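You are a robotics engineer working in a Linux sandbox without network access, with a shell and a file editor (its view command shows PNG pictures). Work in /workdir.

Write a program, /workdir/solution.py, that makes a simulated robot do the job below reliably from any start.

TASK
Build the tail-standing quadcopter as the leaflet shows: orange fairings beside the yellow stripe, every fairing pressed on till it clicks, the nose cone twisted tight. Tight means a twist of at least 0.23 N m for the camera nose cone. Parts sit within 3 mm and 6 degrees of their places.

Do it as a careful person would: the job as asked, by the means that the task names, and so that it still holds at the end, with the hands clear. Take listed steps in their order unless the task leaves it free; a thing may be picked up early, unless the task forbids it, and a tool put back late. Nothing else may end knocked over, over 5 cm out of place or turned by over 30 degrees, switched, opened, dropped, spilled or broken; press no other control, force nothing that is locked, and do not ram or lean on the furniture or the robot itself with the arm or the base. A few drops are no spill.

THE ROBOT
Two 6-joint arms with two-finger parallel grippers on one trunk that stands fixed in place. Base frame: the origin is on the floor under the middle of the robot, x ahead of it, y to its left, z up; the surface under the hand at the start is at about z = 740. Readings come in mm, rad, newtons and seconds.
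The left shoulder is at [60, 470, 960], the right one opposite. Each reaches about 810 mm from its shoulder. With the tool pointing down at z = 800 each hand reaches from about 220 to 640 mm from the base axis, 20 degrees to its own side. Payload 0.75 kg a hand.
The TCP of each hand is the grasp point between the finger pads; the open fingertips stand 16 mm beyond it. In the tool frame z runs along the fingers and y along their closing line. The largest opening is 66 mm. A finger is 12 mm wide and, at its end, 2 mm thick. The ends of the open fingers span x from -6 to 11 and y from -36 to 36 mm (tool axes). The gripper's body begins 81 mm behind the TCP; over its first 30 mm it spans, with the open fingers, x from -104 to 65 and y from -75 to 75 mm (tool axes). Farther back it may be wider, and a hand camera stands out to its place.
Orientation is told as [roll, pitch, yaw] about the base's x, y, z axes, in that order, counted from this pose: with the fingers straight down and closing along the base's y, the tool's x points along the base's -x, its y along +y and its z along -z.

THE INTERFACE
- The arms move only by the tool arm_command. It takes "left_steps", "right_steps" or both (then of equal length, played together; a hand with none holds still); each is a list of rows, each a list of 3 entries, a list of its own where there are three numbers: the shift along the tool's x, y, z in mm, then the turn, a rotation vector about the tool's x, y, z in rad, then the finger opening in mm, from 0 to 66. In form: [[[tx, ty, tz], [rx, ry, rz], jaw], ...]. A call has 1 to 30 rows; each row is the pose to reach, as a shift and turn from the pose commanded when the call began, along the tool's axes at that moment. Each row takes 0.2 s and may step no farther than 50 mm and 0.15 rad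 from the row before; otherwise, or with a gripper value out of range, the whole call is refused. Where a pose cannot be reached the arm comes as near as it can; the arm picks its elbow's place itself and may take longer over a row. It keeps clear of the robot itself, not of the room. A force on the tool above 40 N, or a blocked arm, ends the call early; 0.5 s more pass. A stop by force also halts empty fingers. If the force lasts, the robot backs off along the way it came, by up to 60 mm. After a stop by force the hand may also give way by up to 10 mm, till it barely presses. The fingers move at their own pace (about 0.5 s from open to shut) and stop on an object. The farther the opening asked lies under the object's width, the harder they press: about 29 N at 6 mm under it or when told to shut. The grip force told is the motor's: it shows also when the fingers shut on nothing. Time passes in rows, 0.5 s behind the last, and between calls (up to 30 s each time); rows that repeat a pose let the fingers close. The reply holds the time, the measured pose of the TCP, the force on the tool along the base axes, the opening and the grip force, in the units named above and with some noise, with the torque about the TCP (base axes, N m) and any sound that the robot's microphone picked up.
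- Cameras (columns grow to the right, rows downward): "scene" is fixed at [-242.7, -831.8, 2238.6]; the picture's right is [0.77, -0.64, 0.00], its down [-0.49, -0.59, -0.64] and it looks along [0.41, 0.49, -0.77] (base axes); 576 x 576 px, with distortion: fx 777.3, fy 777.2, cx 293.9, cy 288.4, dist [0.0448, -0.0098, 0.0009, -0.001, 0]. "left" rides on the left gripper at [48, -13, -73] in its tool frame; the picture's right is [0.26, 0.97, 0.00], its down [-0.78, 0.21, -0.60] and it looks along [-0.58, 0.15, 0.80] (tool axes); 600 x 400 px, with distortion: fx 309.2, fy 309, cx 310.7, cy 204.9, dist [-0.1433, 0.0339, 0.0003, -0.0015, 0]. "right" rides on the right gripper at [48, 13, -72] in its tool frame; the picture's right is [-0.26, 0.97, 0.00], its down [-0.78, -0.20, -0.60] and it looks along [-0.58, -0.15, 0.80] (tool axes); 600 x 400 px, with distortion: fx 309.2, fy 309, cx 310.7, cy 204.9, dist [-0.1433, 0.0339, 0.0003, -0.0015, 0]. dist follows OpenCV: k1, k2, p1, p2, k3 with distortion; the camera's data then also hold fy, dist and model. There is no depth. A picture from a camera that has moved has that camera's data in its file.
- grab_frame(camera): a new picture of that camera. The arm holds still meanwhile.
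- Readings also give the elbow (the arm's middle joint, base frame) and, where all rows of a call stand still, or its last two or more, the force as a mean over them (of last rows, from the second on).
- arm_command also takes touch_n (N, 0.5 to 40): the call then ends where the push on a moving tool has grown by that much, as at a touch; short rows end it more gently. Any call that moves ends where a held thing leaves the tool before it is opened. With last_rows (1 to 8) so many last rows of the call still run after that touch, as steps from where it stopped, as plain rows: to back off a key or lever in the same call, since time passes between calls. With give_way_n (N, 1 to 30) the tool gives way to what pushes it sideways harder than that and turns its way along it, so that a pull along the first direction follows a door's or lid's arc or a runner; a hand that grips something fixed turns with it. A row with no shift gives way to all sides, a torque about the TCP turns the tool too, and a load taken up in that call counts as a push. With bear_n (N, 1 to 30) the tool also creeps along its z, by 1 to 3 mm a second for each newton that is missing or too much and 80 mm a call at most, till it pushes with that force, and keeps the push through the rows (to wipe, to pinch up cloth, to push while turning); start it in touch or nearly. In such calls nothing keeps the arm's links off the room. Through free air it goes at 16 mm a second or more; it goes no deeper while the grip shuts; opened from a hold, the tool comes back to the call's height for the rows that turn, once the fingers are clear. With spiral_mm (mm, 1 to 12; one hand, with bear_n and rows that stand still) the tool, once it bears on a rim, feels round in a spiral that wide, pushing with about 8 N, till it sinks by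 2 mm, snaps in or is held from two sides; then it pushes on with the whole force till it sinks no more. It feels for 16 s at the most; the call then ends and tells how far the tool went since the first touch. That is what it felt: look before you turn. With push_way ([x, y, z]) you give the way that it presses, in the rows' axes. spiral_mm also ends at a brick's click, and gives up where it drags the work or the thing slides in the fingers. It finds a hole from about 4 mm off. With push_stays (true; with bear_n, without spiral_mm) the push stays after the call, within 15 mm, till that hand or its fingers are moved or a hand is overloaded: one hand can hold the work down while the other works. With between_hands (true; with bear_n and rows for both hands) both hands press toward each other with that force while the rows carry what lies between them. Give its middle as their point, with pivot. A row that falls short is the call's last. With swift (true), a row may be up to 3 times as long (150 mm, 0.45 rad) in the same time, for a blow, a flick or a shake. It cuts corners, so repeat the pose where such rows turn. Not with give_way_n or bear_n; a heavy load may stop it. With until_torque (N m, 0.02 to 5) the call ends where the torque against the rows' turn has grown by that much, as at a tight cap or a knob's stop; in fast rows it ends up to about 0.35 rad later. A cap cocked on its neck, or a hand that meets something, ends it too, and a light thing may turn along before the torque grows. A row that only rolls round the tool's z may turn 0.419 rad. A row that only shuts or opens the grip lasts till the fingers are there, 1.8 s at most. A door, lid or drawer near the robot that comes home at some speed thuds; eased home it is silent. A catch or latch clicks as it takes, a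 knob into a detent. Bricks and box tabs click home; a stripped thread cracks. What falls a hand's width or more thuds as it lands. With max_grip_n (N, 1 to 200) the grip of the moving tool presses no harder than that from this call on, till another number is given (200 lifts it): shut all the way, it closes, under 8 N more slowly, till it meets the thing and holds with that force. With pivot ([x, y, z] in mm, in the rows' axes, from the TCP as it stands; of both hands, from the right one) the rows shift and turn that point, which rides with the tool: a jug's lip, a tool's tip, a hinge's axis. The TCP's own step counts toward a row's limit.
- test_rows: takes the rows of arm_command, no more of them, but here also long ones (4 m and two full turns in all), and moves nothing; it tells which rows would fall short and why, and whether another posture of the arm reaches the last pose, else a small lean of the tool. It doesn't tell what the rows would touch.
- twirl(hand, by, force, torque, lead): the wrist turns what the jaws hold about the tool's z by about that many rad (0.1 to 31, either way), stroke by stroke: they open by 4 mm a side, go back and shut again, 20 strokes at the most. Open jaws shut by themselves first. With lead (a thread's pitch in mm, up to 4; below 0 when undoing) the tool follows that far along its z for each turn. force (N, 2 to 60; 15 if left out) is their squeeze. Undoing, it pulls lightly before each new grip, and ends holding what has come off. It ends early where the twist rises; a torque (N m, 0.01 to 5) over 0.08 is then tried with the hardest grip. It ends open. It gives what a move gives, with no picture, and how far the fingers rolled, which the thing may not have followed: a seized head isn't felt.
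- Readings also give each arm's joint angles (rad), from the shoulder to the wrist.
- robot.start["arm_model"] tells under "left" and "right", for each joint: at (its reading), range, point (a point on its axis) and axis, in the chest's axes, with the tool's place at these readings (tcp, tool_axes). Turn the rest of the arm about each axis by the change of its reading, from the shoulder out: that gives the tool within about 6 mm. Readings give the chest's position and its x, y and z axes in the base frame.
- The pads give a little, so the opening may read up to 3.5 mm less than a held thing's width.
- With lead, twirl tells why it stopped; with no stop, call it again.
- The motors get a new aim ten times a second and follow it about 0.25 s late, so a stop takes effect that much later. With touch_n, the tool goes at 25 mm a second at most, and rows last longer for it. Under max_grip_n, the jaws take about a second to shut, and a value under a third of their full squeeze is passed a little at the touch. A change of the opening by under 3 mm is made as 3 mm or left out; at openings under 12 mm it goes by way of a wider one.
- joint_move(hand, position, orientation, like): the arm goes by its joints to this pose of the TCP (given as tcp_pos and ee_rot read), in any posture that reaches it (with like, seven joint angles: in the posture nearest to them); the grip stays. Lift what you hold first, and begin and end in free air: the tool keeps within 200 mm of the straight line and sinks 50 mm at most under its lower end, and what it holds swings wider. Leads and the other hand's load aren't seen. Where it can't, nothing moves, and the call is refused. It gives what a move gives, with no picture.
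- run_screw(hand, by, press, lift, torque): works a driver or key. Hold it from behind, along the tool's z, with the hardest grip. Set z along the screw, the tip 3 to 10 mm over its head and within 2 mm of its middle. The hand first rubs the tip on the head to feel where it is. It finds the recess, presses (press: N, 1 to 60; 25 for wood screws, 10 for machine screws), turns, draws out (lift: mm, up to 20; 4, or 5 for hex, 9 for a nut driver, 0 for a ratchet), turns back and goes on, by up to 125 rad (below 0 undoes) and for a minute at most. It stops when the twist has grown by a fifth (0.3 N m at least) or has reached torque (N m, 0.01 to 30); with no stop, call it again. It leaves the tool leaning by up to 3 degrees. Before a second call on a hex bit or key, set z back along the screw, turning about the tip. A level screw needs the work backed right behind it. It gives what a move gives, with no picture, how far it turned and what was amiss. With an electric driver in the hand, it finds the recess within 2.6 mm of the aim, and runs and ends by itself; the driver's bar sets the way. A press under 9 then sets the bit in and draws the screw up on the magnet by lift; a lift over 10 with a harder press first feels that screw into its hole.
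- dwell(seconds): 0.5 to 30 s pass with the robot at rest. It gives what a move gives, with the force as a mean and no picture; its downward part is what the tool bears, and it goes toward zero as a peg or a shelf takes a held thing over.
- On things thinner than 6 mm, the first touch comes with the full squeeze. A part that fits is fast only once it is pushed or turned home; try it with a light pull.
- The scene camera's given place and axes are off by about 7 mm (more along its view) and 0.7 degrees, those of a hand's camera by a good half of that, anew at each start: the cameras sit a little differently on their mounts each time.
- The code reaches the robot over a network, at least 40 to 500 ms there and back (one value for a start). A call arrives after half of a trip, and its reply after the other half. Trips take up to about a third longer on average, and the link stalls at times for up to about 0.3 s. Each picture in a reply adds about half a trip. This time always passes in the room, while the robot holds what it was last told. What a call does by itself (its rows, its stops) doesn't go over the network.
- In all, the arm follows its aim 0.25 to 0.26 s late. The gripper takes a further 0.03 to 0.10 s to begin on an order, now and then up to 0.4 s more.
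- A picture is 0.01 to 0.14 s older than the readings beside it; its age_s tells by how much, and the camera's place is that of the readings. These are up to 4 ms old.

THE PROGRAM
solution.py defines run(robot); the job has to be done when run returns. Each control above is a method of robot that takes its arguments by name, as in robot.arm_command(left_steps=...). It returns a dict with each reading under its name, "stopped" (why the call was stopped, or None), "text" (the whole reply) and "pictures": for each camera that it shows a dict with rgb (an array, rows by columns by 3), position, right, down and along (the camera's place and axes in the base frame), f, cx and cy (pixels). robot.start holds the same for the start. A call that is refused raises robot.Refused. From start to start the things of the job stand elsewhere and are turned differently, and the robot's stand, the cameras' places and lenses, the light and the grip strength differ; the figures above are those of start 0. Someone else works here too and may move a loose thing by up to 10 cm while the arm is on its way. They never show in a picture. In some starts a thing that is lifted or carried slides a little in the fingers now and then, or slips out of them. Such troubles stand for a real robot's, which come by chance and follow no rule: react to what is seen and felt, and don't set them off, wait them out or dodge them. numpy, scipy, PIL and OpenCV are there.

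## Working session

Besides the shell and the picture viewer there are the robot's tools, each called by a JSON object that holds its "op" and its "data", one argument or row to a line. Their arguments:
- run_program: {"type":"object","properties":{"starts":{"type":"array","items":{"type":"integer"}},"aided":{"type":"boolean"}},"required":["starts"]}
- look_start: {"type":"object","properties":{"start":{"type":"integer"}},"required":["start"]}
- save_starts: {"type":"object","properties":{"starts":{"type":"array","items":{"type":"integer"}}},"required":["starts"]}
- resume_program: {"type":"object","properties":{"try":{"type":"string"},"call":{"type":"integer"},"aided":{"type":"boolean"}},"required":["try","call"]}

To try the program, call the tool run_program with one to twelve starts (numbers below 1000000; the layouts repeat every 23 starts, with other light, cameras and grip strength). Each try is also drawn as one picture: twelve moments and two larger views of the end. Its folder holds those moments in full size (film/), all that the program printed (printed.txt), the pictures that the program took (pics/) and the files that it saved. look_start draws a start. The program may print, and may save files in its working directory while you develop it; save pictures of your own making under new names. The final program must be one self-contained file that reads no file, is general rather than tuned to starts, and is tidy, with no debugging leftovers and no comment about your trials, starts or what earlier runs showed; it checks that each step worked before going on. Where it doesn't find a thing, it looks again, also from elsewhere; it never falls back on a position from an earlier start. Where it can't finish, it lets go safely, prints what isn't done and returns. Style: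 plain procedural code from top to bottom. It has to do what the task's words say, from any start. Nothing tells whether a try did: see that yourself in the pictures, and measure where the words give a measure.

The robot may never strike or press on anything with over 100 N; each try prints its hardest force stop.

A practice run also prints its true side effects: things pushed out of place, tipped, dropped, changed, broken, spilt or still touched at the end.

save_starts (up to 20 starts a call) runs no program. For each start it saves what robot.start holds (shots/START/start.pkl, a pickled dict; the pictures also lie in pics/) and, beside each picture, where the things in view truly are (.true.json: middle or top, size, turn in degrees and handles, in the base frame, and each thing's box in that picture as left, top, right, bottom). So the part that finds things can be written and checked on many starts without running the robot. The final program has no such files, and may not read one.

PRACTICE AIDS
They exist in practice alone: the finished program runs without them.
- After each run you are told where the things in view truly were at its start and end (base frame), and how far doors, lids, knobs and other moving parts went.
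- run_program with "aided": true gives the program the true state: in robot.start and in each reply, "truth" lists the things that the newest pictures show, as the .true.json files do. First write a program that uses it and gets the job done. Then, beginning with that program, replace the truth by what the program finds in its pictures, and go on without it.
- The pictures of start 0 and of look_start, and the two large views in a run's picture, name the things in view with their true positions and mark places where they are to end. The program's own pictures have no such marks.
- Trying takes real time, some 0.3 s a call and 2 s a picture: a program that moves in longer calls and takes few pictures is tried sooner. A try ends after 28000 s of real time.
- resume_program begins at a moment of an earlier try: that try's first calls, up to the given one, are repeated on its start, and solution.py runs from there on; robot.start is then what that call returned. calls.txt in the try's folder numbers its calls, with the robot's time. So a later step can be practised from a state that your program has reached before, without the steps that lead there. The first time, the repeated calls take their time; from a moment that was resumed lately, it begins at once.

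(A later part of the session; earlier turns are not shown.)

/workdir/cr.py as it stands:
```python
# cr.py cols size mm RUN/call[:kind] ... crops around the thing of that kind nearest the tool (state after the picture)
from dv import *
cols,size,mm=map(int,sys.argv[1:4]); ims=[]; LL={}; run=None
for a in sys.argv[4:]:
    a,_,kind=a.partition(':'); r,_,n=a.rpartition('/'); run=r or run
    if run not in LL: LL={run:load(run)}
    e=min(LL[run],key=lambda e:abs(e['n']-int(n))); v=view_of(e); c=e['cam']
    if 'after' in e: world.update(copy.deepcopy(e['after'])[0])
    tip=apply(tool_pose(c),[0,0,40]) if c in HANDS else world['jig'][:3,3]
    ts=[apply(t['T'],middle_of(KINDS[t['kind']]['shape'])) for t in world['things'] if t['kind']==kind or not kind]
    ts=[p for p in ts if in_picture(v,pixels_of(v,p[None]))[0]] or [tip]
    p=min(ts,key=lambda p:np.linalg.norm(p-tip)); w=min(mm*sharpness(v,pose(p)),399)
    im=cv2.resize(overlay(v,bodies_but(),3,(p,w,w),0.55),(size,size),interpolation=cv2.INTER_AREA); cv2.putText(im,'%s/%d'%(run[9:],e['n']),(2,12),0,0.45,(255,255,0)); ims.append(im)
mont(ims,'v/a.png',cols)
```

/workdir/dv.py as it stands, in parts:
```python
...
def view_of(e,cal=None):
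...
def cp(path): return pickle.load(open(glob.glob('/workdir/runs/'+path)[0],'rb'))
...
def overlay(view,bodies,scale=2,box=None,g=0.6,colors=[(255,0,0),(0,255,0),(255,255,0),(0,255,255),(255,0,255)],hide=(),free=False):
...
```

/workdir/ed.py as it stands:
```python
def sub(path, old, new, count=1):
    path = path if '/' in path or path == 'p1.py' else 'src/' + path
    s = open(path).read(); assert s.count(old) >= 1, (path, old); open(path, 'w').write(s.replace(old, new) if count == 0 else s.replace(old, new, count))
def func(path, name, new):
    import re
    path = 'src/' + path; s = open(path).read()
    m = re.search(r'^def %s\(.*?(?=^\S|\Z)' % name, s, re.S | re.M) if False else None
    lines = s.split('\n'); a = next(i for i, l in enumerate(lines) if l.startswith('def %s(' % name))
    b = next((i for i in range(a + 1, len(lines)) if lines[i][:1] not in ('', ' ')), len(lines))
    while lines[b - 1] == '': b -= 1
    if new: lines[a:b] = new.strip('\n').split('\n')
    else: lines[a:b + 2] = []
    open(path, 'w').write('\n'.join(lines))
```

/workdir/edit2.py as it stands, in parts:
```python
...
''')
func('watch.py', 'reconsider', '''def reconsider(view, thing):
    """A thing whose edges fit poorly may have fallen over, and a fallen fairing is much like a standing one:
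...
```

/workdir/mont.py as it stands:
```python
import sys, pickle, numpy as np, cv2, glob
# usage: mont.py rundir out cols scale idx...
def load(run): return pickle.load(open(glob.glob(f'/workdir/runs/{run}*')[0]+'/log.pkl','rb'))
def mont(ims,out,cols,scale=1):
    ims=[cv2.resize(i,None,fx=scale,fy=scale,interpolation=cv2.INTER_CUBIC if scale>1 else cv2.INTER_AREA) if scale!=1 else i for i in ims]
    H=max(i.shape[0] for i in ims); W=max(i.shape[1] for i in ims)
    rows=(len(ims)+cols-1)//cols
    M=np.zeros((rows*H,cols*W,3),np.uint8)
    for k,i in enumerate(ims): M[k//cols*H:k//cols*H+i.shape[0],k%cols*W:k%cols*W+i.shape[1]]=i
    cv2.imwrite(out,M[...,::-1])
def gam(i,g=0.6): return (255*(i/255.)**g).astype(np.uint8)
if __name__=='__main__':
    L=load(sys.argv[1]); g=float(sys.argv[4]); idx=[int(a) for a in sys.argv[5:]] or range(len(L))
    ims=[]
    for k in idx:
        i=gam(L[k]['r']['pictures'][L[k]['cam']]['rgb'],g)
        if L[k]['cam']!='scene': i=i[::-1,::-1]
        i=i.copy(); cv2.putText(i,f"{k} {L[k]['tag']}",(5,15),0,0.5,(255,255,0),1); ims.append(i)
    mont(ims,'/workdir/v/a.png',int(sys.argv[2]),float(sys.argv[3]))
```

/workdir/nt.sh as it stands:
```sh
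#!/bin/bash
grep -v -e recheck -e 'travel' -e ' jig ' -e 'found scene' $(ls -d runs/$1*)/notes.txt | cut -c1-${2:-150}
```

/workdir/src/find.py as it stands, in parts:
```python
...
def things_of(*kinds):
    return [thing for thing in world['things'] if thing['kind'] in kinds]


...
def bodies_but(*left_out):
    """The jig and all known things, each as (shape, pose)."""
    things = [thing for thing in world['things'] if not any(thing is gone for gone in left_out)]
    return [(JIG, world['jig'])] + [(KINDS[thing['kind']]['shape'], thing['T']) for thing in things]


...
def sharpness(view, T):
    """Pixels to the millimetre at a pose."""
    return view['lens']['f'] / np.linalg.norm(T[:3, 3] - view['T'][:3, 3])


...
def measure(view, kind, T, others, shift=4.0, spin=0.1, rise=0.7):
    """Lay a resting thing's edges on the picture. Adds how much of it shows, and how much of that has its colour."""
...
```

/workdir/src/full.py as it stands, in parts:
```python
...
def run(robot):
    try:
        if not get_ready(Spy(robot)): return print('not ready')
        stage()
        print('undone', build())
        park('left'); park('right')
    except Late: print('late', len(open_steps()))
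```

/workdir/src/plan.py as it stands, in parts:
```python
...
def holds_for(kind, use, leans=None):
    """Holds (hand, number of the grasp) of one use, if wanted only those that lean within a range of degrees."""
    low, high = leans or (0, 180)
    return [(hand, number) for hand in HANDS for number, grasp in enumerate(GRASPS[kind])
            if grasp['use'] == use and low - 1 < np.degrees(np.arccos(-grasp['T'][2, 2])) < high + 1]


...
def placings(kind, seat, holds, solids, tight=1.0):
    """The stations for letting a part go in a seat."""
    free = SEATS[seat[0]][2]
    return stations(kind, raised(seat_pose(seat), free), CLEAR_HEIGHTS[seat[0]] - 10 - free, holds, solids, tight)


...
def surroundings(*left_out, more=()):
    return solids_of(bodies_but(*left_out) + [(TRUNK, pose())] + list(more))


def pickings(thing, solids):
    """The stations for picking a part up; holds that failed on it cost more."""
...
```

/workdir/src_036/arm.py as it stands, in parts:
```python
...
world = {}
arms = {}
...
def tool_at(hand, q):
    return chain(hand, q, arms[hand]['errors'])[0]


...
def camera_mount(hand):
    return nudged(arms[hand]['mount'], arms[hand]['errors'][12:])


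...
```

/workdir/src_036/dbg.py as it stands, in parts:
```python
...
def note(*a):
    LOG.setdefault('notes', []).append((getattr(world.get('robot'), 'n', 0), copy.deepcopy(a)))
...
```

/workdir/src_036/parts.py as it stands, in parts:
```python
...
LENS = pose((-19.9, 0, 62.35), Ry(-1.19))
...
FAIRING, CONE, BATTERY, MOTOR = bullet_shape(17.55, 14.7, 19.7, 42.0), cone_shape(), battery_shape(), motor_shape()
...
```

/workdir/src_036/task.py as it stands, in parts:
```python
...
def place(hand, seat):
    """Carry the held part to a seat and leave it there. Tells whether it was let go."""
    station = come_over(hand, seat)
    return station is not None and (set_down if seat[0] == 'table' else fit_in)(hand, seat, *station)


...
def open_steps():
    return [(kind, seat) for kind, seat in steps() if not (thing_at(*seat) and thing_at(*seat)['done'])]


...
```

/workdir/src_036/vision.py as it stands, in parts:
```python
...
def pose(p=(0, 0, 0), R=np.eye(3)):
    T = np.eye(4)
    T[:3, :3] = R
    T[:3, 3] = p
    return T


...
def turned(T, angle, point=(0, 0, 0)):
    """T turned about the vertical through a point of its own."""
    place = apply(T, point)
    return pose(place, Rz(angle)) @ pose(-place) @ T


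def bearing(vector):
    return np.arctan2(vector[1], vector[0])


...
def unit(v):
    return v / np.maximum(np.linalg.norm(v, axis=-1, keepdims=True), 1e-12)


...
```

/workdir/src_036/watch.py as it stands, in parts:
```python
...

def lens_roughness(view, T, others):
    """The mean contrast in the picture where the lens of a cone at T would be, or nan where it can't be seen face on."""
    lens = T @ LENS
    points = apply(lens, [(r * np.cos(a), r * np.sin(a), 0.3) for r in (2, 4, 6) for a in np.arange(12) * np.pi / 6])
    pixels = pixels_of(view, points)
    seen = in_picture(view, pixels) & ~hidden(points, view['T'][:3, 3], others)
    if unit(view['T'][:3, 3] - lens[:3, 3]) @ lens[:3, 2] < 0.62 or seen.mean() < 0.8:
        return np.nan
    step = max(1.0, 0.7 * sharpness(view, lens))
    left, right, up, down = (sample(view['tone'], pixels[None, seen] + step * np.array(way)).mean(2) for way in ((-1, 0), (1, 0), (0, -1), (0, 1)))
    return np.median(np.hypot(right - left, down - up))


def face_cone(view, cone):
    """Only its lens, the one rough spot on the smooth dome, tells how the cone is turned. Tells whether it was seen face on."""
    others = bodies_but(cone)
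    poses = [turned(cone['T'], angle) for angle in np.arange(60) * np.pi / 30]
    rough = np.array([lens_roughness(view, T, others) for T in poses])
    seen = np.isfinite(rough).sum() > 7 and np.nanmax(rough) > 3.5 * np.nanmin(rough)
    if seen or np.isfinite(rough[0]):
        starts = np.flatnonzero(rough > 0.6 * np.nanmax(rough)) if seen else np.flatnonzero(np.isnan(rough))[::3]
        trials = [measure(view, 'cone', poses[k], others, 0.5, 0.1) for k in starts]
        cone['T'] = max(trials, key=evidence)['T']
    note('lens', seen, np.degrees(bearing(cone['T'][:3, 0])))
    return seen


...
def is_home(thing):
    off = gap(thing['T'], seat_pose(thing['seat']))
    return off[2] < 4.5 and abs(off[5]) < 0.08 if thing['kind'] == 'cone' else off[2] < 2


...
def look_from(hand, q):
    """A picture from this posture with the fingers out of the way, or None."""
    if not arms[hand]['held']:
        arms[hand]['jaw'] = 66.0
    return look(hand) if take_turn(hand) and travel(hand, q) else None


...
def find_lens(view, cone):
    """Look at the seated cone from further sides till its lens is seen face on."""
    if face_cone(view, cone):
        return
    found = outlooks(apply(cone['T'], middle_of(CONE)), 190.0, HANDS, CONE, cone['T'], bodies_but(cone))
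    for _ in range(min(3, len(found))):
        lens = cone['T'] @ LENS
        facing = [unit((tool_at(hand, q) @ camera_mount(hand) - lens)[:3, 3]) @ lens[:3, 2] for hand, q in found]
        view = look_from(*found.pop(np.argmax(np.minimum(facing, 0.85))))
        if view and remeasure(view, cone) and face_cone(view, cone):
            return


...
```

```bash
cd /workdir; for r in 102 105; do echo == $r; grep -h -e motor -e stand -e MOVE -e CP runs/036_start$r/notes.txt | cut -c1-150 | grep -v 'recheck' | tail -32; done
```

```text
== 102
5 found scene stand [399.0 -291.6 740.5] [-0.00 0.00 1.0] 1.65 0.82
26 seated motor (stand,1) [0.3 0.3 -0.7 0.00] 0.50 1.00 0.34
26 seated motor (stand,2) [-0.02 0.3 -0.12 0.00] 0.58 1.00 0.34
26 seated motor (stand,3) [-0.07 0.3 0.01 0.00] 0.65 1.00 0.34
61 seated motor (stand,0) [-3.0 2.0 -0.8 -0.00] 0.21 1.00 0.33
67 seated motor (stand,0) [0.6 -0.22 -0.6 0.00] 0.60 1.00 0.34
68 CP 14 open 184.00
68 MOVE wing left (table,350,120,30,z1.0) 2.90 0.00 [392.1 285.8 740.4]
88 CP 14 open 220.20
88 MOVE wing right (slot,0) 0.40 38.00 [349.8 119.2 740.9]
117 CP 13 open 279.50
117 MOVE wing left (slot,3) 0.50 38.00 [557.2 138.8 740.8]
150 CP 12 open 343.00
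150 MOVE wing left (table,570,360,90,z1.0) 2.70 0.00 [501.5 392.6 740.1]
172 CP 12 open 385.90
172 MOVE wing left (slot,1) 0.14 20.00 [569.7 360.3 740.6]
203 CP 11 open 443.40
203 MOVE wing left (table,295,-60,-60,z1.0) 2.61 10.00 [577.6 213.4 741.4]
209 CP 11 open 453.20
216 CP 11 open 468.30
216 MOVE wing left (table,515,180,0,z1.0) 1.65 50.00 [581.5 342.8 746.4]
235 CP 11 open 504.10
235 MOVE wing left (table,295,-60,-60,z1.0) 2.61 10.00 [514.6 181.5 741.1]
255 CP 11 open 540.60
255 MOVE wing right (slot,2) 0.10 20.00 [295.5 -63.1 740.5]
293 CP 10 open 616.50
293 MOVE white right (table,295,-180,0,z1.0) 0.22 12.00 [509.1 -256.9 740.9]
312 CP 10 open 652.10
== 105
5 found scene stand [468.6 -292.9 740.4] [0.00 0.00 1.0] 1.62 0.78
25 seated motor (stand,0) [0.06 0.04 0.06 0.00] 0.76 0.99 0.35
25 seated motor (stand,1) [0.15 0.02 -0.06 0.00] 0.64 0.99 0.35
25 seated motor (stand,2) [-0.05 -0.16 0.20 0.00] 0.73 0.99 0.35
25 seated motor (stand,3) [0.18 -0.08 0.05 0.00] 0.69 1.00 0.35
52 CP 14 open 146.50
52 MOVE wing left (table,350,120,30,z1.0) 2.89 0.00 [448.3 158.7 740.4]
72 CP 14 open 186.00
72 MOVE wing right (slot,0) 0.30 38.00 [351.1 120.8 740.6]
107 CP 13 open 268.10
107 MOVE wing left (slot,3) 1.16 38.00 [377.5 228.1 741.5]
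143 CP 12 open 352.20
143 MOVE wing left (slot,1) 2.10 20.00 [382.2 374.3 740.6]
180 CP 11 open 438.60
180 MOVE wing left (table,295,-60,-60,z1.0) 2.67 20.00 [590.6 141.4 741.7]
202 CP 11 open 483.40
202 MOVE wing right (slot,2) 0.09 20.00 [295.3 -61.7 740.3]
233 CP 10 open 549.60
233 MOVE white right (table,295,-180,0,z1.0) 0.18 12.00 [476.1 -136.4 740.4]
253 CP 10 open 591.70
253 MOVE orange right (table,295,-60,0,z1.0) 0.14 12.00 [573.7 -173.7 740.0]
275 CP 10 open 638.40
275 MOVE orange right (table,295,60,0,z1.0) 0.14 12.00 [560.6 -302.0 740.0]
295 CP 10 open 680.90
295 MOVE white right (table,570,-480,0,z1.0) 0.17 12.00 [294.6 -179.9 740.8]
315 CP 10 open 725.30
```

```bash
cd /workdir && ./nt.sh 036_start104 | tail -42; echo; ./nt.sh 036_start113 | grep -n -e battery | tail -40
```

```text
659 held cone [0.18 -0.12 0.5 -0.01 -0.01 0.01] 0.64 106.69
661 held cone [-0.14 0.06 -0.06 0.01 0.01 0.01] 0.64 107.13
661 fuselage [0.05 -0.9 0.15] 0.67 64.68
665 hover 2 [-0.10 -0.4 -1.5]
667 held cone [-0.3 0.3 0.17 0.01 0.01 -0.01] 0.64 108.36
667 fuselage [0.11 -0.5 0.6] 0.80 95.14
667 probe (nose,0) 0 [-0.20 0.3 2.9] [4.7 3.5 5.0]
667 release (nose,0) [-0.3 -0.20 2.9]
671 seated cone (nose,0) [-0.07 -0.3 2.7 -0.03] 0.61 0.96 0.82
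671 lens True 89.02
671 fitted (nose,0) True True [-0.06 -0.3 2.6 -0.00 -0.00 -0.03]
672 CP 0 open 1435.60
674 seated cone (nose,0) [0.5 0.24 2.1 0.06] 0.66 0.95 0.80
676 seated cone (nose,0) [-0.15 0.19 3.0 0.09] 0.65 0.98 0.81
681 hover 4 [1.0 -0.01 -1.2]
683 twist -4.33 0.17 
684 twist -9.08 0.17 
685 twist -13.71 0.14 
686 twist -17.95 0.13 
687 twist -22.48 0.17 
688 twist -27.50 0.18 
689 twist -31.97 0.09 
690 twist -36.40 0.10 
691 twist -40.89 0.14 
692 twist -45.72 0.08 
693 twist -50.27 0.12 
694 twist -54.81 0.15 
695 twist -59.52 0.16 
699 seated cone (nose,0) [-0.05 -0.7 0.7 -1.0] 0.69 0.90 0.77
699 stroke right 0.18 33.56 132.22
701 seated cone (nose,0) [-0.16 -0.15 0.13 -1.0] 0.67 0.95 0.76
703 seated cone (nose,0) [-0.9 -1.0 0.16 -1.0] 0.70 0.94 0.73
706 hover 2 [0.6 -0.6 0.06]
708 twist -4.47 0.22 
709 twist -8.83 0.19 
710 twist -13.78 -0.03 
711 twist -18.10 0.24 
712 twist -22.77 0.31 
713 twist -27.01 0.33 
714 twist -31.18 0.84 
718 seated cone (nose,0) [-0.7 -0.8 -0.3 -1.6] 0.56 0.90 0.74
718 stroke right 0.84 -2.18 131.24

258:567 MOVE battery right (table,295,120,60,z1.0) 10.45 62.00 [699.9 -73.6 739.6]
259:569 reconsidered battery [5.0 4.5 -1.8 -0.00 -0.00 0.06]
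260:569 replan battery [4.9 2.1 -0.8 -0.00 -0.00 -0.09] inf
262:571 MOVE battery right (table,295,120,60,z1.0) 14.50 56.00 [704.8 -71.5 738.8]
263:573 replan battery [-7.4 -6.3 2.3 0.00 0.00 -0.16] inf
265:575 MOVE battery right (table,295,120,30,z1.0) 4.63 56.00 [697.4 -77.7 741.1]
266:579 reconsidered battery [-0.6 2.1 -0.4 -0.00 0.00 0.3]
267:579 replan battery [0.9 2.9 -0.8 -0.00 0.00 0.25] inf
269:581 MOVE battery right (table,295,120,60,z1.0) 11.39 56.00 [698.3 -74.8 740.4]
270:583 replan battery [-1.8 -3.1 1.5 0.00 -0.00 -0.19] inf
272:585 MOVE battery right (table,295,120,30,z1.0) 5.78 62.00 [696.5 -77.9 741.8]
273:587 replan battery [3.2 3.7 -1.9 -0.00 0.00 0.13] inf
275:589 MOVE battery right (table,295,120,60,z1.0) 14.97 56.00 [699.7 -74.3 739.9]
276:591 replan battery [-2.8 -3.5 1.0 0.00 -0.00 -0.18] inf
278:593 MOVE battery right (table,295,120,30,z1.0) 7.57 68.00 [696.9 -77.8 740.9]
279:595 reconsidered battery [8.6 5.6 -1.4 0.00 -0.00 -0.17]
280:595 replan battery [11.6 8.8 -1.7 -0.00 -0.00 -0.02] inf
```

```bash
cd /workdir && python3 cr.py 4 330 110 036_start104/671:cone 674:cone 676:cone 699:cone 701:cone 703:cone 718:cone; tail -5 runs/036_start104/printed.txt; ls runs/036_start104 | head -60 | tr '\n' ' '
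```

```text
undone []
real 5352 {'joint_move': 1, 'arm_command': 1719, 'grab_frame': 259, 'dwell': 62}
calls.pkl calls.txt cp_110.pkl cp_137.pkl cp_157.pkl cp_184.pkl cp_205.pkl cp_252.pkl cp_283.pkl cp_313.pkl cp_351.pkl cp_377.pkl cp_397.pkl cp_405.pkl cp_410.pkl cp_443.pkl cp_478.pkl cp_53.pkl cp_533.pkl cp_560.pkl cp_593.pkl cp_615.pkl cp_622.pkl cp_650.pkl cp_672.pkl film film.png log.pkl notes.txt pics printed.txt solution.py 
```

View /workdir/v/a.png

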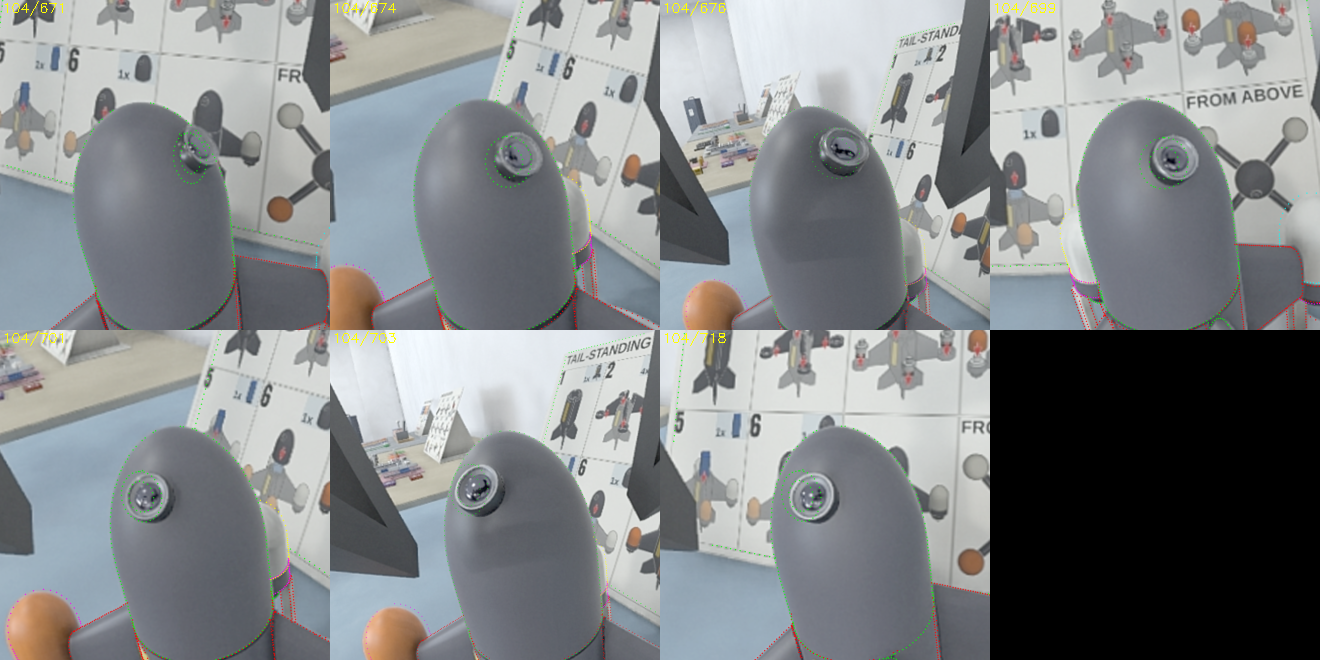

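View /workdir/runs/036_start104/film.png

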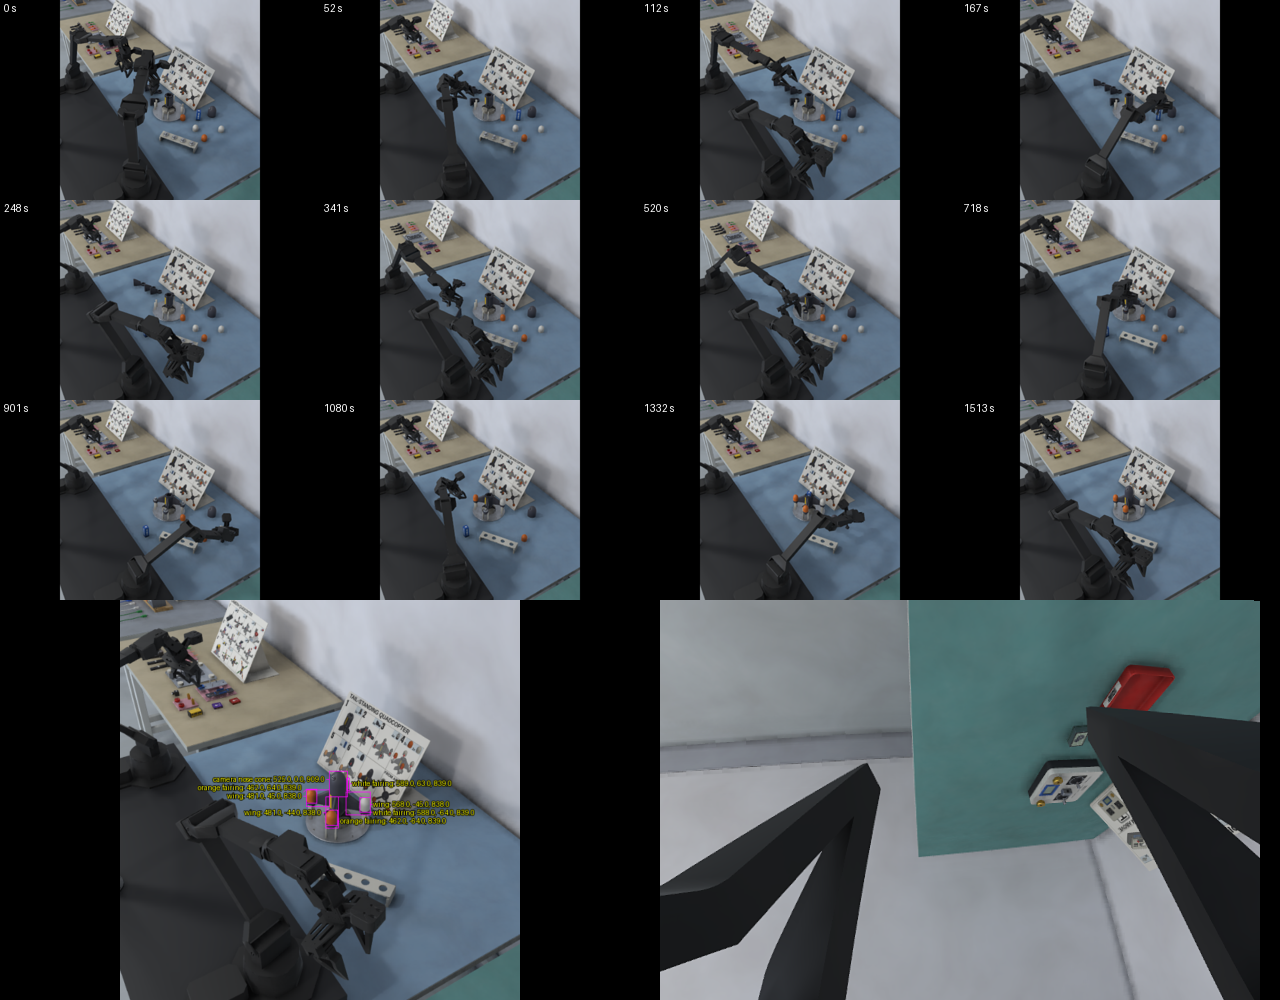

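```bash
cd /workdir && cat m6.py; for r in 101 104 106 107 108 109 110 118; do echo == $r $(grep -h -e ' lens ' -e 'MOVE cone' runs/036_start$r/notes.txt | awk '{if ($2=="MOVE") printf "| %s %s ", $1, $5; else printf "%s:%s:%s ", $1, substr($3,1,1), $4}'); done; ./nt.sh 036_start104 | grep -A60 'MOVE cone' | grep -v -e hover -e fusel | head -50
```

```text
from dv import *
keep=pickle.load(open('/tmp/cones.pkl','rb')); LL={}
for run,n in keep:
    if run not in LL: LL={run:load(run)}; print('\n'+run[9:],end=': ')
    e=[e for e in LL[run] if e['n']==n][0]; v=view_of(e); t=things_of('cone')[0]; o=bodies_but(t)
    t['T']=measure(v,'cone',t['T'],o,1.0,0.1)['T']
    r=np.array([lens_roughness(v,turned(t['T'],a),o) for a in np.arange(60)*np.pi/30]); y0=bearing(t['T'][:3,0])
    s=face_cone(v,t)
    print('%d %s%.1f/%d %.0f>%.0f'%(n,'*' if s else '',np.nanmax(r)/np.nanmin(r) if np.isfinite(r).any() else 0,np.isfinite(r).sum(),np.degrees(y0),np.degrees(bearing(t['T'][:3,0]))),end=' | ')
== 101 | 851 (nose,0) 853:T:-16.58 855:T:-17.36 876:T:89.39
== 104 | 593 (table,570,-180,60,z1.0) 597:T:-10.19 599:T:-9.83 | 615 (nose,0) 618:T:39.99 620:T:19.68 | 622 (nose,0) 624:T:27.51 626:T:35.36 649:T:99.76 | 650 (nose,0) 652:T:99.19 654:T:100.21 671:T:89.02
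== 106 | 611 (nose,0) 613:T:-29.33 615:T:-29.80 | 617 (nose,0) 619:T:-30.00 621:T:-29.93 643:T:91.03
== 107 | 709 (nose,0) 711:T:23.49 | 713 (nose,0) 715:T:32.97 717:T:33.81 737:T:90.84
== 108 | 583 (table,295,180,150,z1.0) 585:T:24.22 | 587 (nose,0) 589:T:24.07 591:T:24.86 610:T:90.08
== 109 | 682 (nose,0) 684:T:29.55 | 686 (nose,0) 688:T:28.57 690:T:28.03 710:F:165.77 712:T:91.40
== 110 | 514 (nose,0) 516:T:-8.34 518:T:-7.95 550:T:93.44 | 551 (nose,0) 553:T:90.24 555:T:88.45 572:T:92.43
== 118 | 565 (nose,0) 567:T:6.26 569:T:5.28 589:F:162.91 591:T:90.57
593 MOVE cone right (table,570,-180,60,z1.0) 11.71 62.00 [754.4 -171.5 739.5]
597 lens True -10.19
599 lens True -9.83
603 gripped cone right 50.50 33.40
605 held cone [0.7 0.5 1.0 0.02 -0.02 0.00] 0.65 83.62
607 held cone [-0.3 -0.3 0.04 -0.01 0.00 -0.01] 0.61 78.16
615 CP 1 open 1342.60
615 MOVE cone right (nose,0) 0.23 33.00 [571.1 -179.4 740.5]
618 lens True 39.99
620 lens True 19.68
620 replan cone [-0.9 0.24 -0.5 0.00 0.00 -0.6] 0.15
622 CP 1 open 1356.40
622 MOVE cone right (nose,0) 0.73 33.00 [570.3 -179.1 740.0]
624 lens True 27.51
626 lens True 35.36
631 gripped cone right 54.90 33.30
633 held cone [-0.23 0.09 0.4 0.00 0.01 0.01] 0.66 114.14
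635 held cone [-0.17 0.10 0.00 0.00 0.00 0.01] 0.58 99.11
645 held cone [-0.3 0.15 -0.04 0.01 0.01 0.00] 0.61 103.89
645 probe (nose,0) 0 [-0.3 0.3 2.9] [2.4 1.9 4.3]
645 release (nose,0) [-0.3 -0.3 2.9]
649 seated cone (nose,0) [0.05 -0.24 2.6 -0.05] 0.67 0.94 0.81
649 lens True 99.76
649 fitted (nose,0) True False [0.05 -0.21 2.5 0.00 0.00 0.16]
650 CP 1 open 1404.50
650 MOVE cone right (nose,0) 0.73 33.00 [531.5 5.6 874.2]
652 seated cone (nose,0) [-0.01 -0.3 2.7 0.22] 0.67 0.86 0.81
652 lens True 99.19
654 seated cone (nose,0) [0.01 -0.03 2.6 0.21] 0.64 1.00 0.81
654 lens True 100.21
657 gripped cone right 54.80 33.30
659 held cone [0.18 -0.12 0.5 -0.01 -0.01 0.01] 0.64 106.69
661 held cone [-0.14 0.06 -0.06 0.01 0.01 0.01] 0.64 107.13
667 held cone [-0.3 0.3 0.17 0.01 0.01 -0.01] 0.64 108.36
667 probe (nose,0) 0 [-0.20 0.3 2.9] [4.7 3.5 5.0]
667 release (nose,0) [-0.3 -0.20 2.9]
671 seated cone (nose,0) [-0.07 -0.3 2.7 -0.03] 0.61 0.96 0.82
671 lens True 89.02
671 fitted (nose,0) True True [-0.06 -0.3 2.6 -0.00 -0.00 -0.03]
672 CP 0 open 1435.60
674 seated cone (nose,0) [0.5 0.24 2.1 0.06] 0.66 0.95 0.80
676 seated cone (nose,0) [-0.15 0.19 3.0 0.09] 0.65 0.98 0.81
683 twist -4.33 0.17 
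684 twist -9.08 0.17 
685 twist -13.71 0.14 
686 twist -17.95 0.13 
687 twist -22.48 0.17 
688 twist -27.50 0.18 
689 twist -31.97 0.09 
690 twist -36.40 0.10 
```

```bash
cd /workdir && cat > q8.py <<'EOF'
from dv import *
ims=[]; LL={}; run=None
for a in sys.argv[1:]:
    r,_,n=a.rpartition('/'); run=r or run
    if run not in LL: LL={run:load(run)}
    e=min(LL[run],key=lambda e:abs(e['n']-int(n))); v=view_of(e)
    world.update(copy.deepcopy(e['after'])[0]); t=things_of('cone')[0]; p=(t['T']@LENS)[:3,3]; w=min(50*sharpness(v,pose(p)),399)
    im=cv2.resize(overlay(v,[(CONE,t['T'])],6,(p,w,w),0.55),(300,300),interpolation=cv2.INTER_AREA); cv2.putText(im,'%s/%d'%(run[9:],e['n']),(2,12),0,0.45,(255,255,0)); ims.append(im)
mont(ims,'v/a.png',4)
EOF
python3 q8.py 036_start104/597 618 620 624 626 649 654 676 036_start106/615 621 643 036_start108/591
```

```text
(no output)
```

View /workdir/v/a.png

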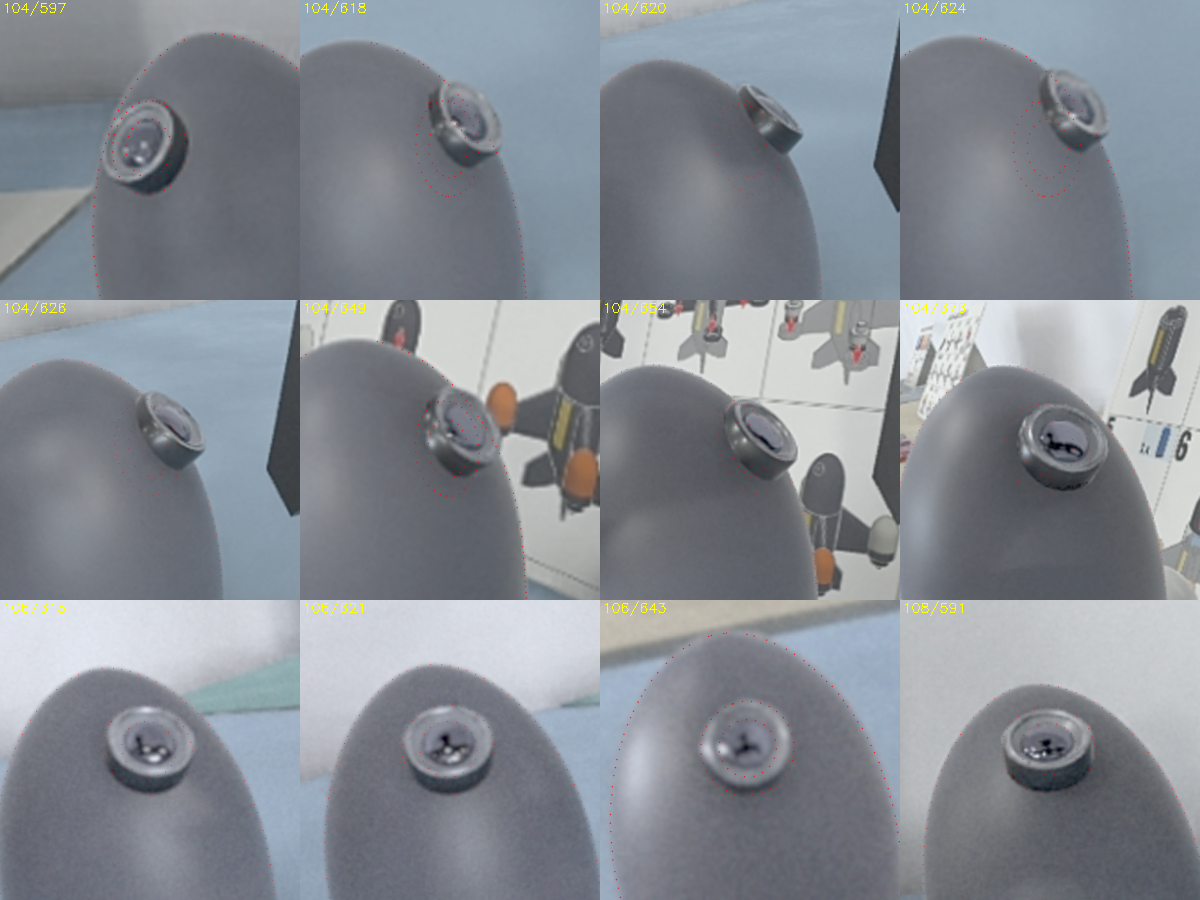

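```bash
cd /workdir && cat > edit4.py <<'EOF'
from ed import *
sub('watch.py', '''def lens_roughness(view, T, others):''', '''def facing(eye, T):
    """How squarely the lens of a cone at T is seen from a place."""
    lens = T @ LENS
    return unit(eye - lens[:3, 3]) @ lens[:3, 2]


def lens_roughness(view, T, others):''')
sub('watch.py', "if unit(view['T'][:3, 3] - lens[:3, 3]) @ lens[:3, 2] < 0.62 or", "if facing(view['T'][:3, 3], T) < 0.62 or")
func('watch.py', 'face_cone', '''def face_cone(view, cone):
    """Only its lens, the one rough spot on the smooth dome, tells how the cone is turned. Tells whether it was seen face on."""
    others = bodies_but(cone)
    poses = [turned(cone['T'], angle) for angle in np.arange(60) * np.pi / 30]
    rough = np.array([lens_roughness(view, T, others) for T in poses])
    seen = np.isfinite(rough).sum() > 7 and np.nanmax(rough) > 3.5 * np.nanmin(rough)
    if seen or np.isfinite(rough[0]):
        starts = (np.nanargmax(rough) + np.arange(-6, 7)) % 60 if seen else np.flatnonzero(np.isnan(rough))[::2]
        starts = [k for k in starts if not rough[k] < 0.6 * np.nanmax(rough)]
        cone['T'] = max((measure(view, 'cone', poses[k], others, 0.5, 0.1) for k in starts), key=evidence)['T']
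    note('lens', seen, np.degrees(bearing(cone['T'][:3, 0])), facing(view['T'][:3, 3], cone['T']))
    return seen and facing(view['T'][:3, 3], cone['T']) > 0.8
''')
sub('watch.py', """        lens = cone['T'] @ LENS
        facing = [unit((tool_at(hand, q) @ camera_mount(hand) - lens)[:3, 3]) @ lens[:3, 2] for hand, q in found]
        view = look_from(*found.pop(np.argmax(np.minimum(facing, 0.85))))
""", """        square = [facing((tool_at(hand, q) @ camera_mount(hand))[:3, 3], cone['T']) for hand, q in found]
        view = look_from(*found.pop(np.argmax(np.minimum(square, 0.88))))
""")
sub('watch.py', "abs(off[5]) < 0.08", "abs(off[5]) < 0.07")
EOF
python3 edit4.py; cat > q9.py <<'EOF'
from dv import *
import re
for run in sys.argv[1:]:
    L=load(run); print('\n'+run[9:],end=': ')
    ns=[int(l.split()[0]) for l in open(glob.glob('runs/'+run+'*')[0]+'/notes.txt') if ' lens ' in l]
    for n in ns:
        e=[e for e in L if e['n']==n][0]; v=view_of(e); world.update(copy.deepcopy(e['after'])[0]); t=things_of('cone')[0]
        y0=bearing(t['T'][:3,0]); s=face_cone(v,t)
        print('%d %s %.0f>%.1f f%.2f'%(n,'*' if s else '',np.degrees(y0),np.degrees(bearing(t['T'][:3,0])),facing(v['T'][:3,3],t['T'])),end=' | ')
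EOF
(python3 q9.py 036_start104 036_start101 036_start106 036_start107 > /tmp/o1 2>&1 & python3 q9.py 036_start108 036_start109 036_start110 036_start118 > /tmp/o2 2>&1; wait); cat /tmp/o1 /tmp/o2
```

```text
104: 597  -10>-10.3 f0.77 | 599  -10>-12.2 f0.63 | 618  40>62.0 f0.37 | 620  20>-175.2 f-0.69 | 624  28>60.8 f0.29 | 626  35>57.0 f0.35 | 649  100>115.0 f0.49 | 652  99>112.2 f0.48 | 654  100>112.7 f0.38 | 671  89>113.8 f0.33 | 
101: 853 * -17>-16.7 f0.94 | 855 * -17>-17.3 f0.91 | 876 * 89>89.3 f0.94 | 
106: 613 * -29>-29.4 f0.94 | 615 * -30>-30.0 f0.92 | 619 * -30>-30.0 f1.00 | 621 * -30>-30.0 f0.97 | 643 * 91>91.2 f1.00 | 
107: 711  23>35.1 f0.51 | 715  33>33.0 f0.68 | 717  34>33.8 f0.72 | 737  91>90.9 f0.76 | 
108: 585 * 24>24.2 f0.98 | 589 * 24>24.0 f0.99 | 591 * 25>24.8 f0.91 | 610 * 90>90.2 f0.99 | 
109: 684 * 30>29.6 f0.89 | 688 * 29>28.7 f0.94 | 690 * 28>28.0 f0.92 | 710 * 166>91.0 f0.93 | 712 * 91>90.6 f0.86 | 
110: 516 * -8>-8.4 f0.98 | 518 * -8>-8.5 f0.95 | 550 * 93>93.5 f0.99 | 553 * 90>90.4 f0.83 | 555  88>88.4 f0.79 | 572  92>92.4 f0.74 | 
118: 567 * 6>6.3 f0.93 | 569 * 5>5.3 f0.92 | 589  163>162.9 f0.01 | 591 * 91>90.6 f0.87 | 
```

```bash
cd /workdir && cat > q10.py <<'EOF'
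from dv import *
for path in ('036_start102/cp_293.pkl','036_start105/cp_233.pkl'):
    n,(w,a)=cp(path); world.clear(); world.update(w); arms.update(a); world['slack']=0
    kind,seat=open_steps()[0]; print(path,kind,seat)
    for t in world['things']: print('  ',t['kind'],t['seat'],t['T'][:3,3],t['T'][2,:3],t['done'])
    placing=placings(kind,seat,holds_for(kind,'standing'),surroundings(),0.3); print({h:round(c[0],1) for h,c in placing.items()})
    for t in things_of('motor'):
        print({h:round(c[0],1) for h,c in pickings(t,surroundings(t)).items()})
EOF
python3 q10.py
```

```text
036_start102/cp_293.pkl motor ('ring', 0)
   leaflet None [692.57 193.88 741.08] [-0. -0.  1.] False
   stand None [ 400.85 -294.93  740.84] [ 0. -0.  1.] False
   battery None [ 707.21 -122.76  739.91] [-0. -0.  1.] False
   orange None [ 584.93 -250.11  740.24] [ 0. -0.  1.] False
   orange None [ 580.01 -145.23  740.47] [0. 0. 1.] False
   cone None [ 710.19 -216.41  740.42] [0. 0. 1.] False
   white None [ 509.09 -256.93  740.91] [ 0. -0.  1.] False
   white None [ 515.57 -145.66  741.18] [0. 0. 1.] False
   wing ('slot', 1) [513.34  14.27 806.6 ] [ 0. -0.  1.] True
   wing ('slot', 0) [539.11  13.27 806.73] [-0.  0.  1.] True
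   wing ('slot', 3) [538.56 -11.71 806.94] [-0. -0.  1.] True
   motor ('stand', 1) [ 392.44 -320.59  778.83] [ 0. -0.  1.] False
   motor ('stand', 2) [ 409.26 -269.27  778.84] [ 0. -0.  1.] False
   motor ('stand', 3) [ 426.08 -217.96  778.85] [ 0. -0.  1.] False
   motor ('stand', 0) [ 376.23 -372.12  778.23] [ 0. -0.  1.] False
   wing ('slot', 2) [513.57 -11.09 807.66] [0. 0. 1.] True
{('left', 1): np.float64(1.4), ('left', 2): np.float64(0.7), ('left', 3): np.float64(0.3), ('left', 4): np.float64(0.2), ('left', 5): np.float64(0.3), ('left', 6): np.float64(0.3), ('left', 7): np.float64(0.4), ('left', 8): np.float64(0.6)}
{('right', 0): np.float64(0.0), ('right', 1): np.float64(0.1), ('right', 2): np.float64(0.5), ('right', 3): np.float64(0.9), ('right', 4): np.float64(1.2), ('right', 5): np.float64(1.3), ('right', 6): np.float64(1.5), ('right', 7): np.float64(1.6), ('right', 8): np.float64(1.7)}
{('right', 0): np.float64(0.0), ('right', 1): np.float64(0.1), ('right', 2): np.float64(0.4), ('right', 3): np.float64(0.7), ('right', 4): np.float64(1.0), ('right', 5): np.float64(1.2), ('right', 6): np.float64(1.3), ('right', 7): np.float64(1.4), ('right', 8): np.float64(1.5)}
{('right', 0): np.float64(0.0), ('right', 1): np.float64(0.1), ('right', 2): np.float64(0.2), ('right', 3): np.float64(0.6), ('right', 4): np.float64(0.8), ('right', 5): np.float64(1.0), ('right', 6): np.float64(1.1), ('right', 7): np.float64(1.2), ('right', 8): np.float64(1.3)}
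{('right', 0): np.float64(0.0), ('right', 1): np.float64(0.2), ('right', 2): np.float64(0.7), ('right', 3): np.float64(1.1), ('right', 4): np.float64(1.3), ('right', 5): np.float64(1.5), ('right', 6): np.float64(1.7), ('right', 7): np.float64(1.8), ('right', 8): np.float64(1.9)}
036_start105/cp_233.pkl motor ('ring', 0)
   leaflet None [734.92 257.74 739.79] [-0.  0.  1.] False
   stand None [ 464.37 -291.05  740.6 ] [-0.  0.  1.] False
   battery None [ 644.33 -157.24  739.46] [0. 0. 1.] False
   orange None [ 560.64 -302.01  740.04] [0. 0. 1.] False
   cone None [ 635.2  -285.24  739.59] [ 0. -0.  1.] False
   wing ('slot', 2) [511.34 -16.6  806.61] [-0. -0.  1.] True
   wing ('slot', 1) [511.78   8.45 806.3 ] [-0.  0.  1.] True
   wing ('slot', 0) [537.1    7.05 806.89] [-0.  0.  1.] True
   wing ('slot', 3) [537.27 -17.28 805.68] [-0. -0.  1.] True
   orange None [ 573.7  -173.66  739.98] [-0. -0.  1.] False
   white None [ 476.1  -136.42  740.43] [-0.  0.  1.] False
   white None [ 651.84 -374.    740.22] [ 0. -0.  1.] False
   motor ('stand', 0) [ 441.73 -213.3   778.65] [-0.  0.  1.] False
   motor ('stand', 1) [ 456.82 -265.15  778.62] [-0.  0.  1.] False
   motor ('stand', 2) [ 471.91 -317.    778.58] [-0.  0.  1.] False
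   motor ('stand', 3) [ 487.   -368.85  778.55] [-0.  0.  1.] False
{('left', 1): np.float64(1.4), ('left', 2): np.float64(0.7), ('left', 3): np.float64(0.2), ('left', 4): np.float64(0.2), ('left', 5): np.float64(0.3), ('left', 6): np.float64(0.3), ('left', 7): np.float64(0.4), ('left', 8): np.float64(0.6)}
{('right', 0): np.float64(0.0), ('right', 1): np.float64(0.1), ('right', 2): np.float64(0.2), ('right', 3): np.float64(0.4), ('right', 4): np.float64(0.7), ('right', 5): np.float64(0.9), ('right', 6): np.float64(1.0), ('right', 7): np.float64(1.3), ('right', 8): np.float64(1.5)}
{('right', 0): np.float64(0.0), ('right', 1): np.float64(0.1), ('right', 2): np.float64(0.2), ('right', 3): np.float64(0.5), ('right', 4): np.float64(0.7), ('right', 5): np.float64(1.0), ('right', 6): np.float64(1.3), ('right', 7): np.float64(1.8), ('right', 8): np.float64(2.7)}
{('right', 0): np.float64(0.0), ('right', 1): np.float64(0.1), ('right', 2): np.float64(0.2), ('right', 3): np.float64(0.5), ('right', 4): np.float64(0.7), ('right', 5): np.float64(0.9), ('right', 6): np.float64(1.2), ('right', 7): np.float64(1.6), ('right', 8): np.float64(3.0)}
{('right', 0): np.float64(0.0), ('right', 1): np.float64(0.1), ('right', 2): np.float64(0.2), ('right', 3): np.float64(0.5), ('right', 4): np.float64(0.7), ('right', 5): np.float64(0.9), ('right', 6): np.float64(1.0), ('right', 7): np.float64(1.1), ('right', 8): np.float64(1.2)}
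```

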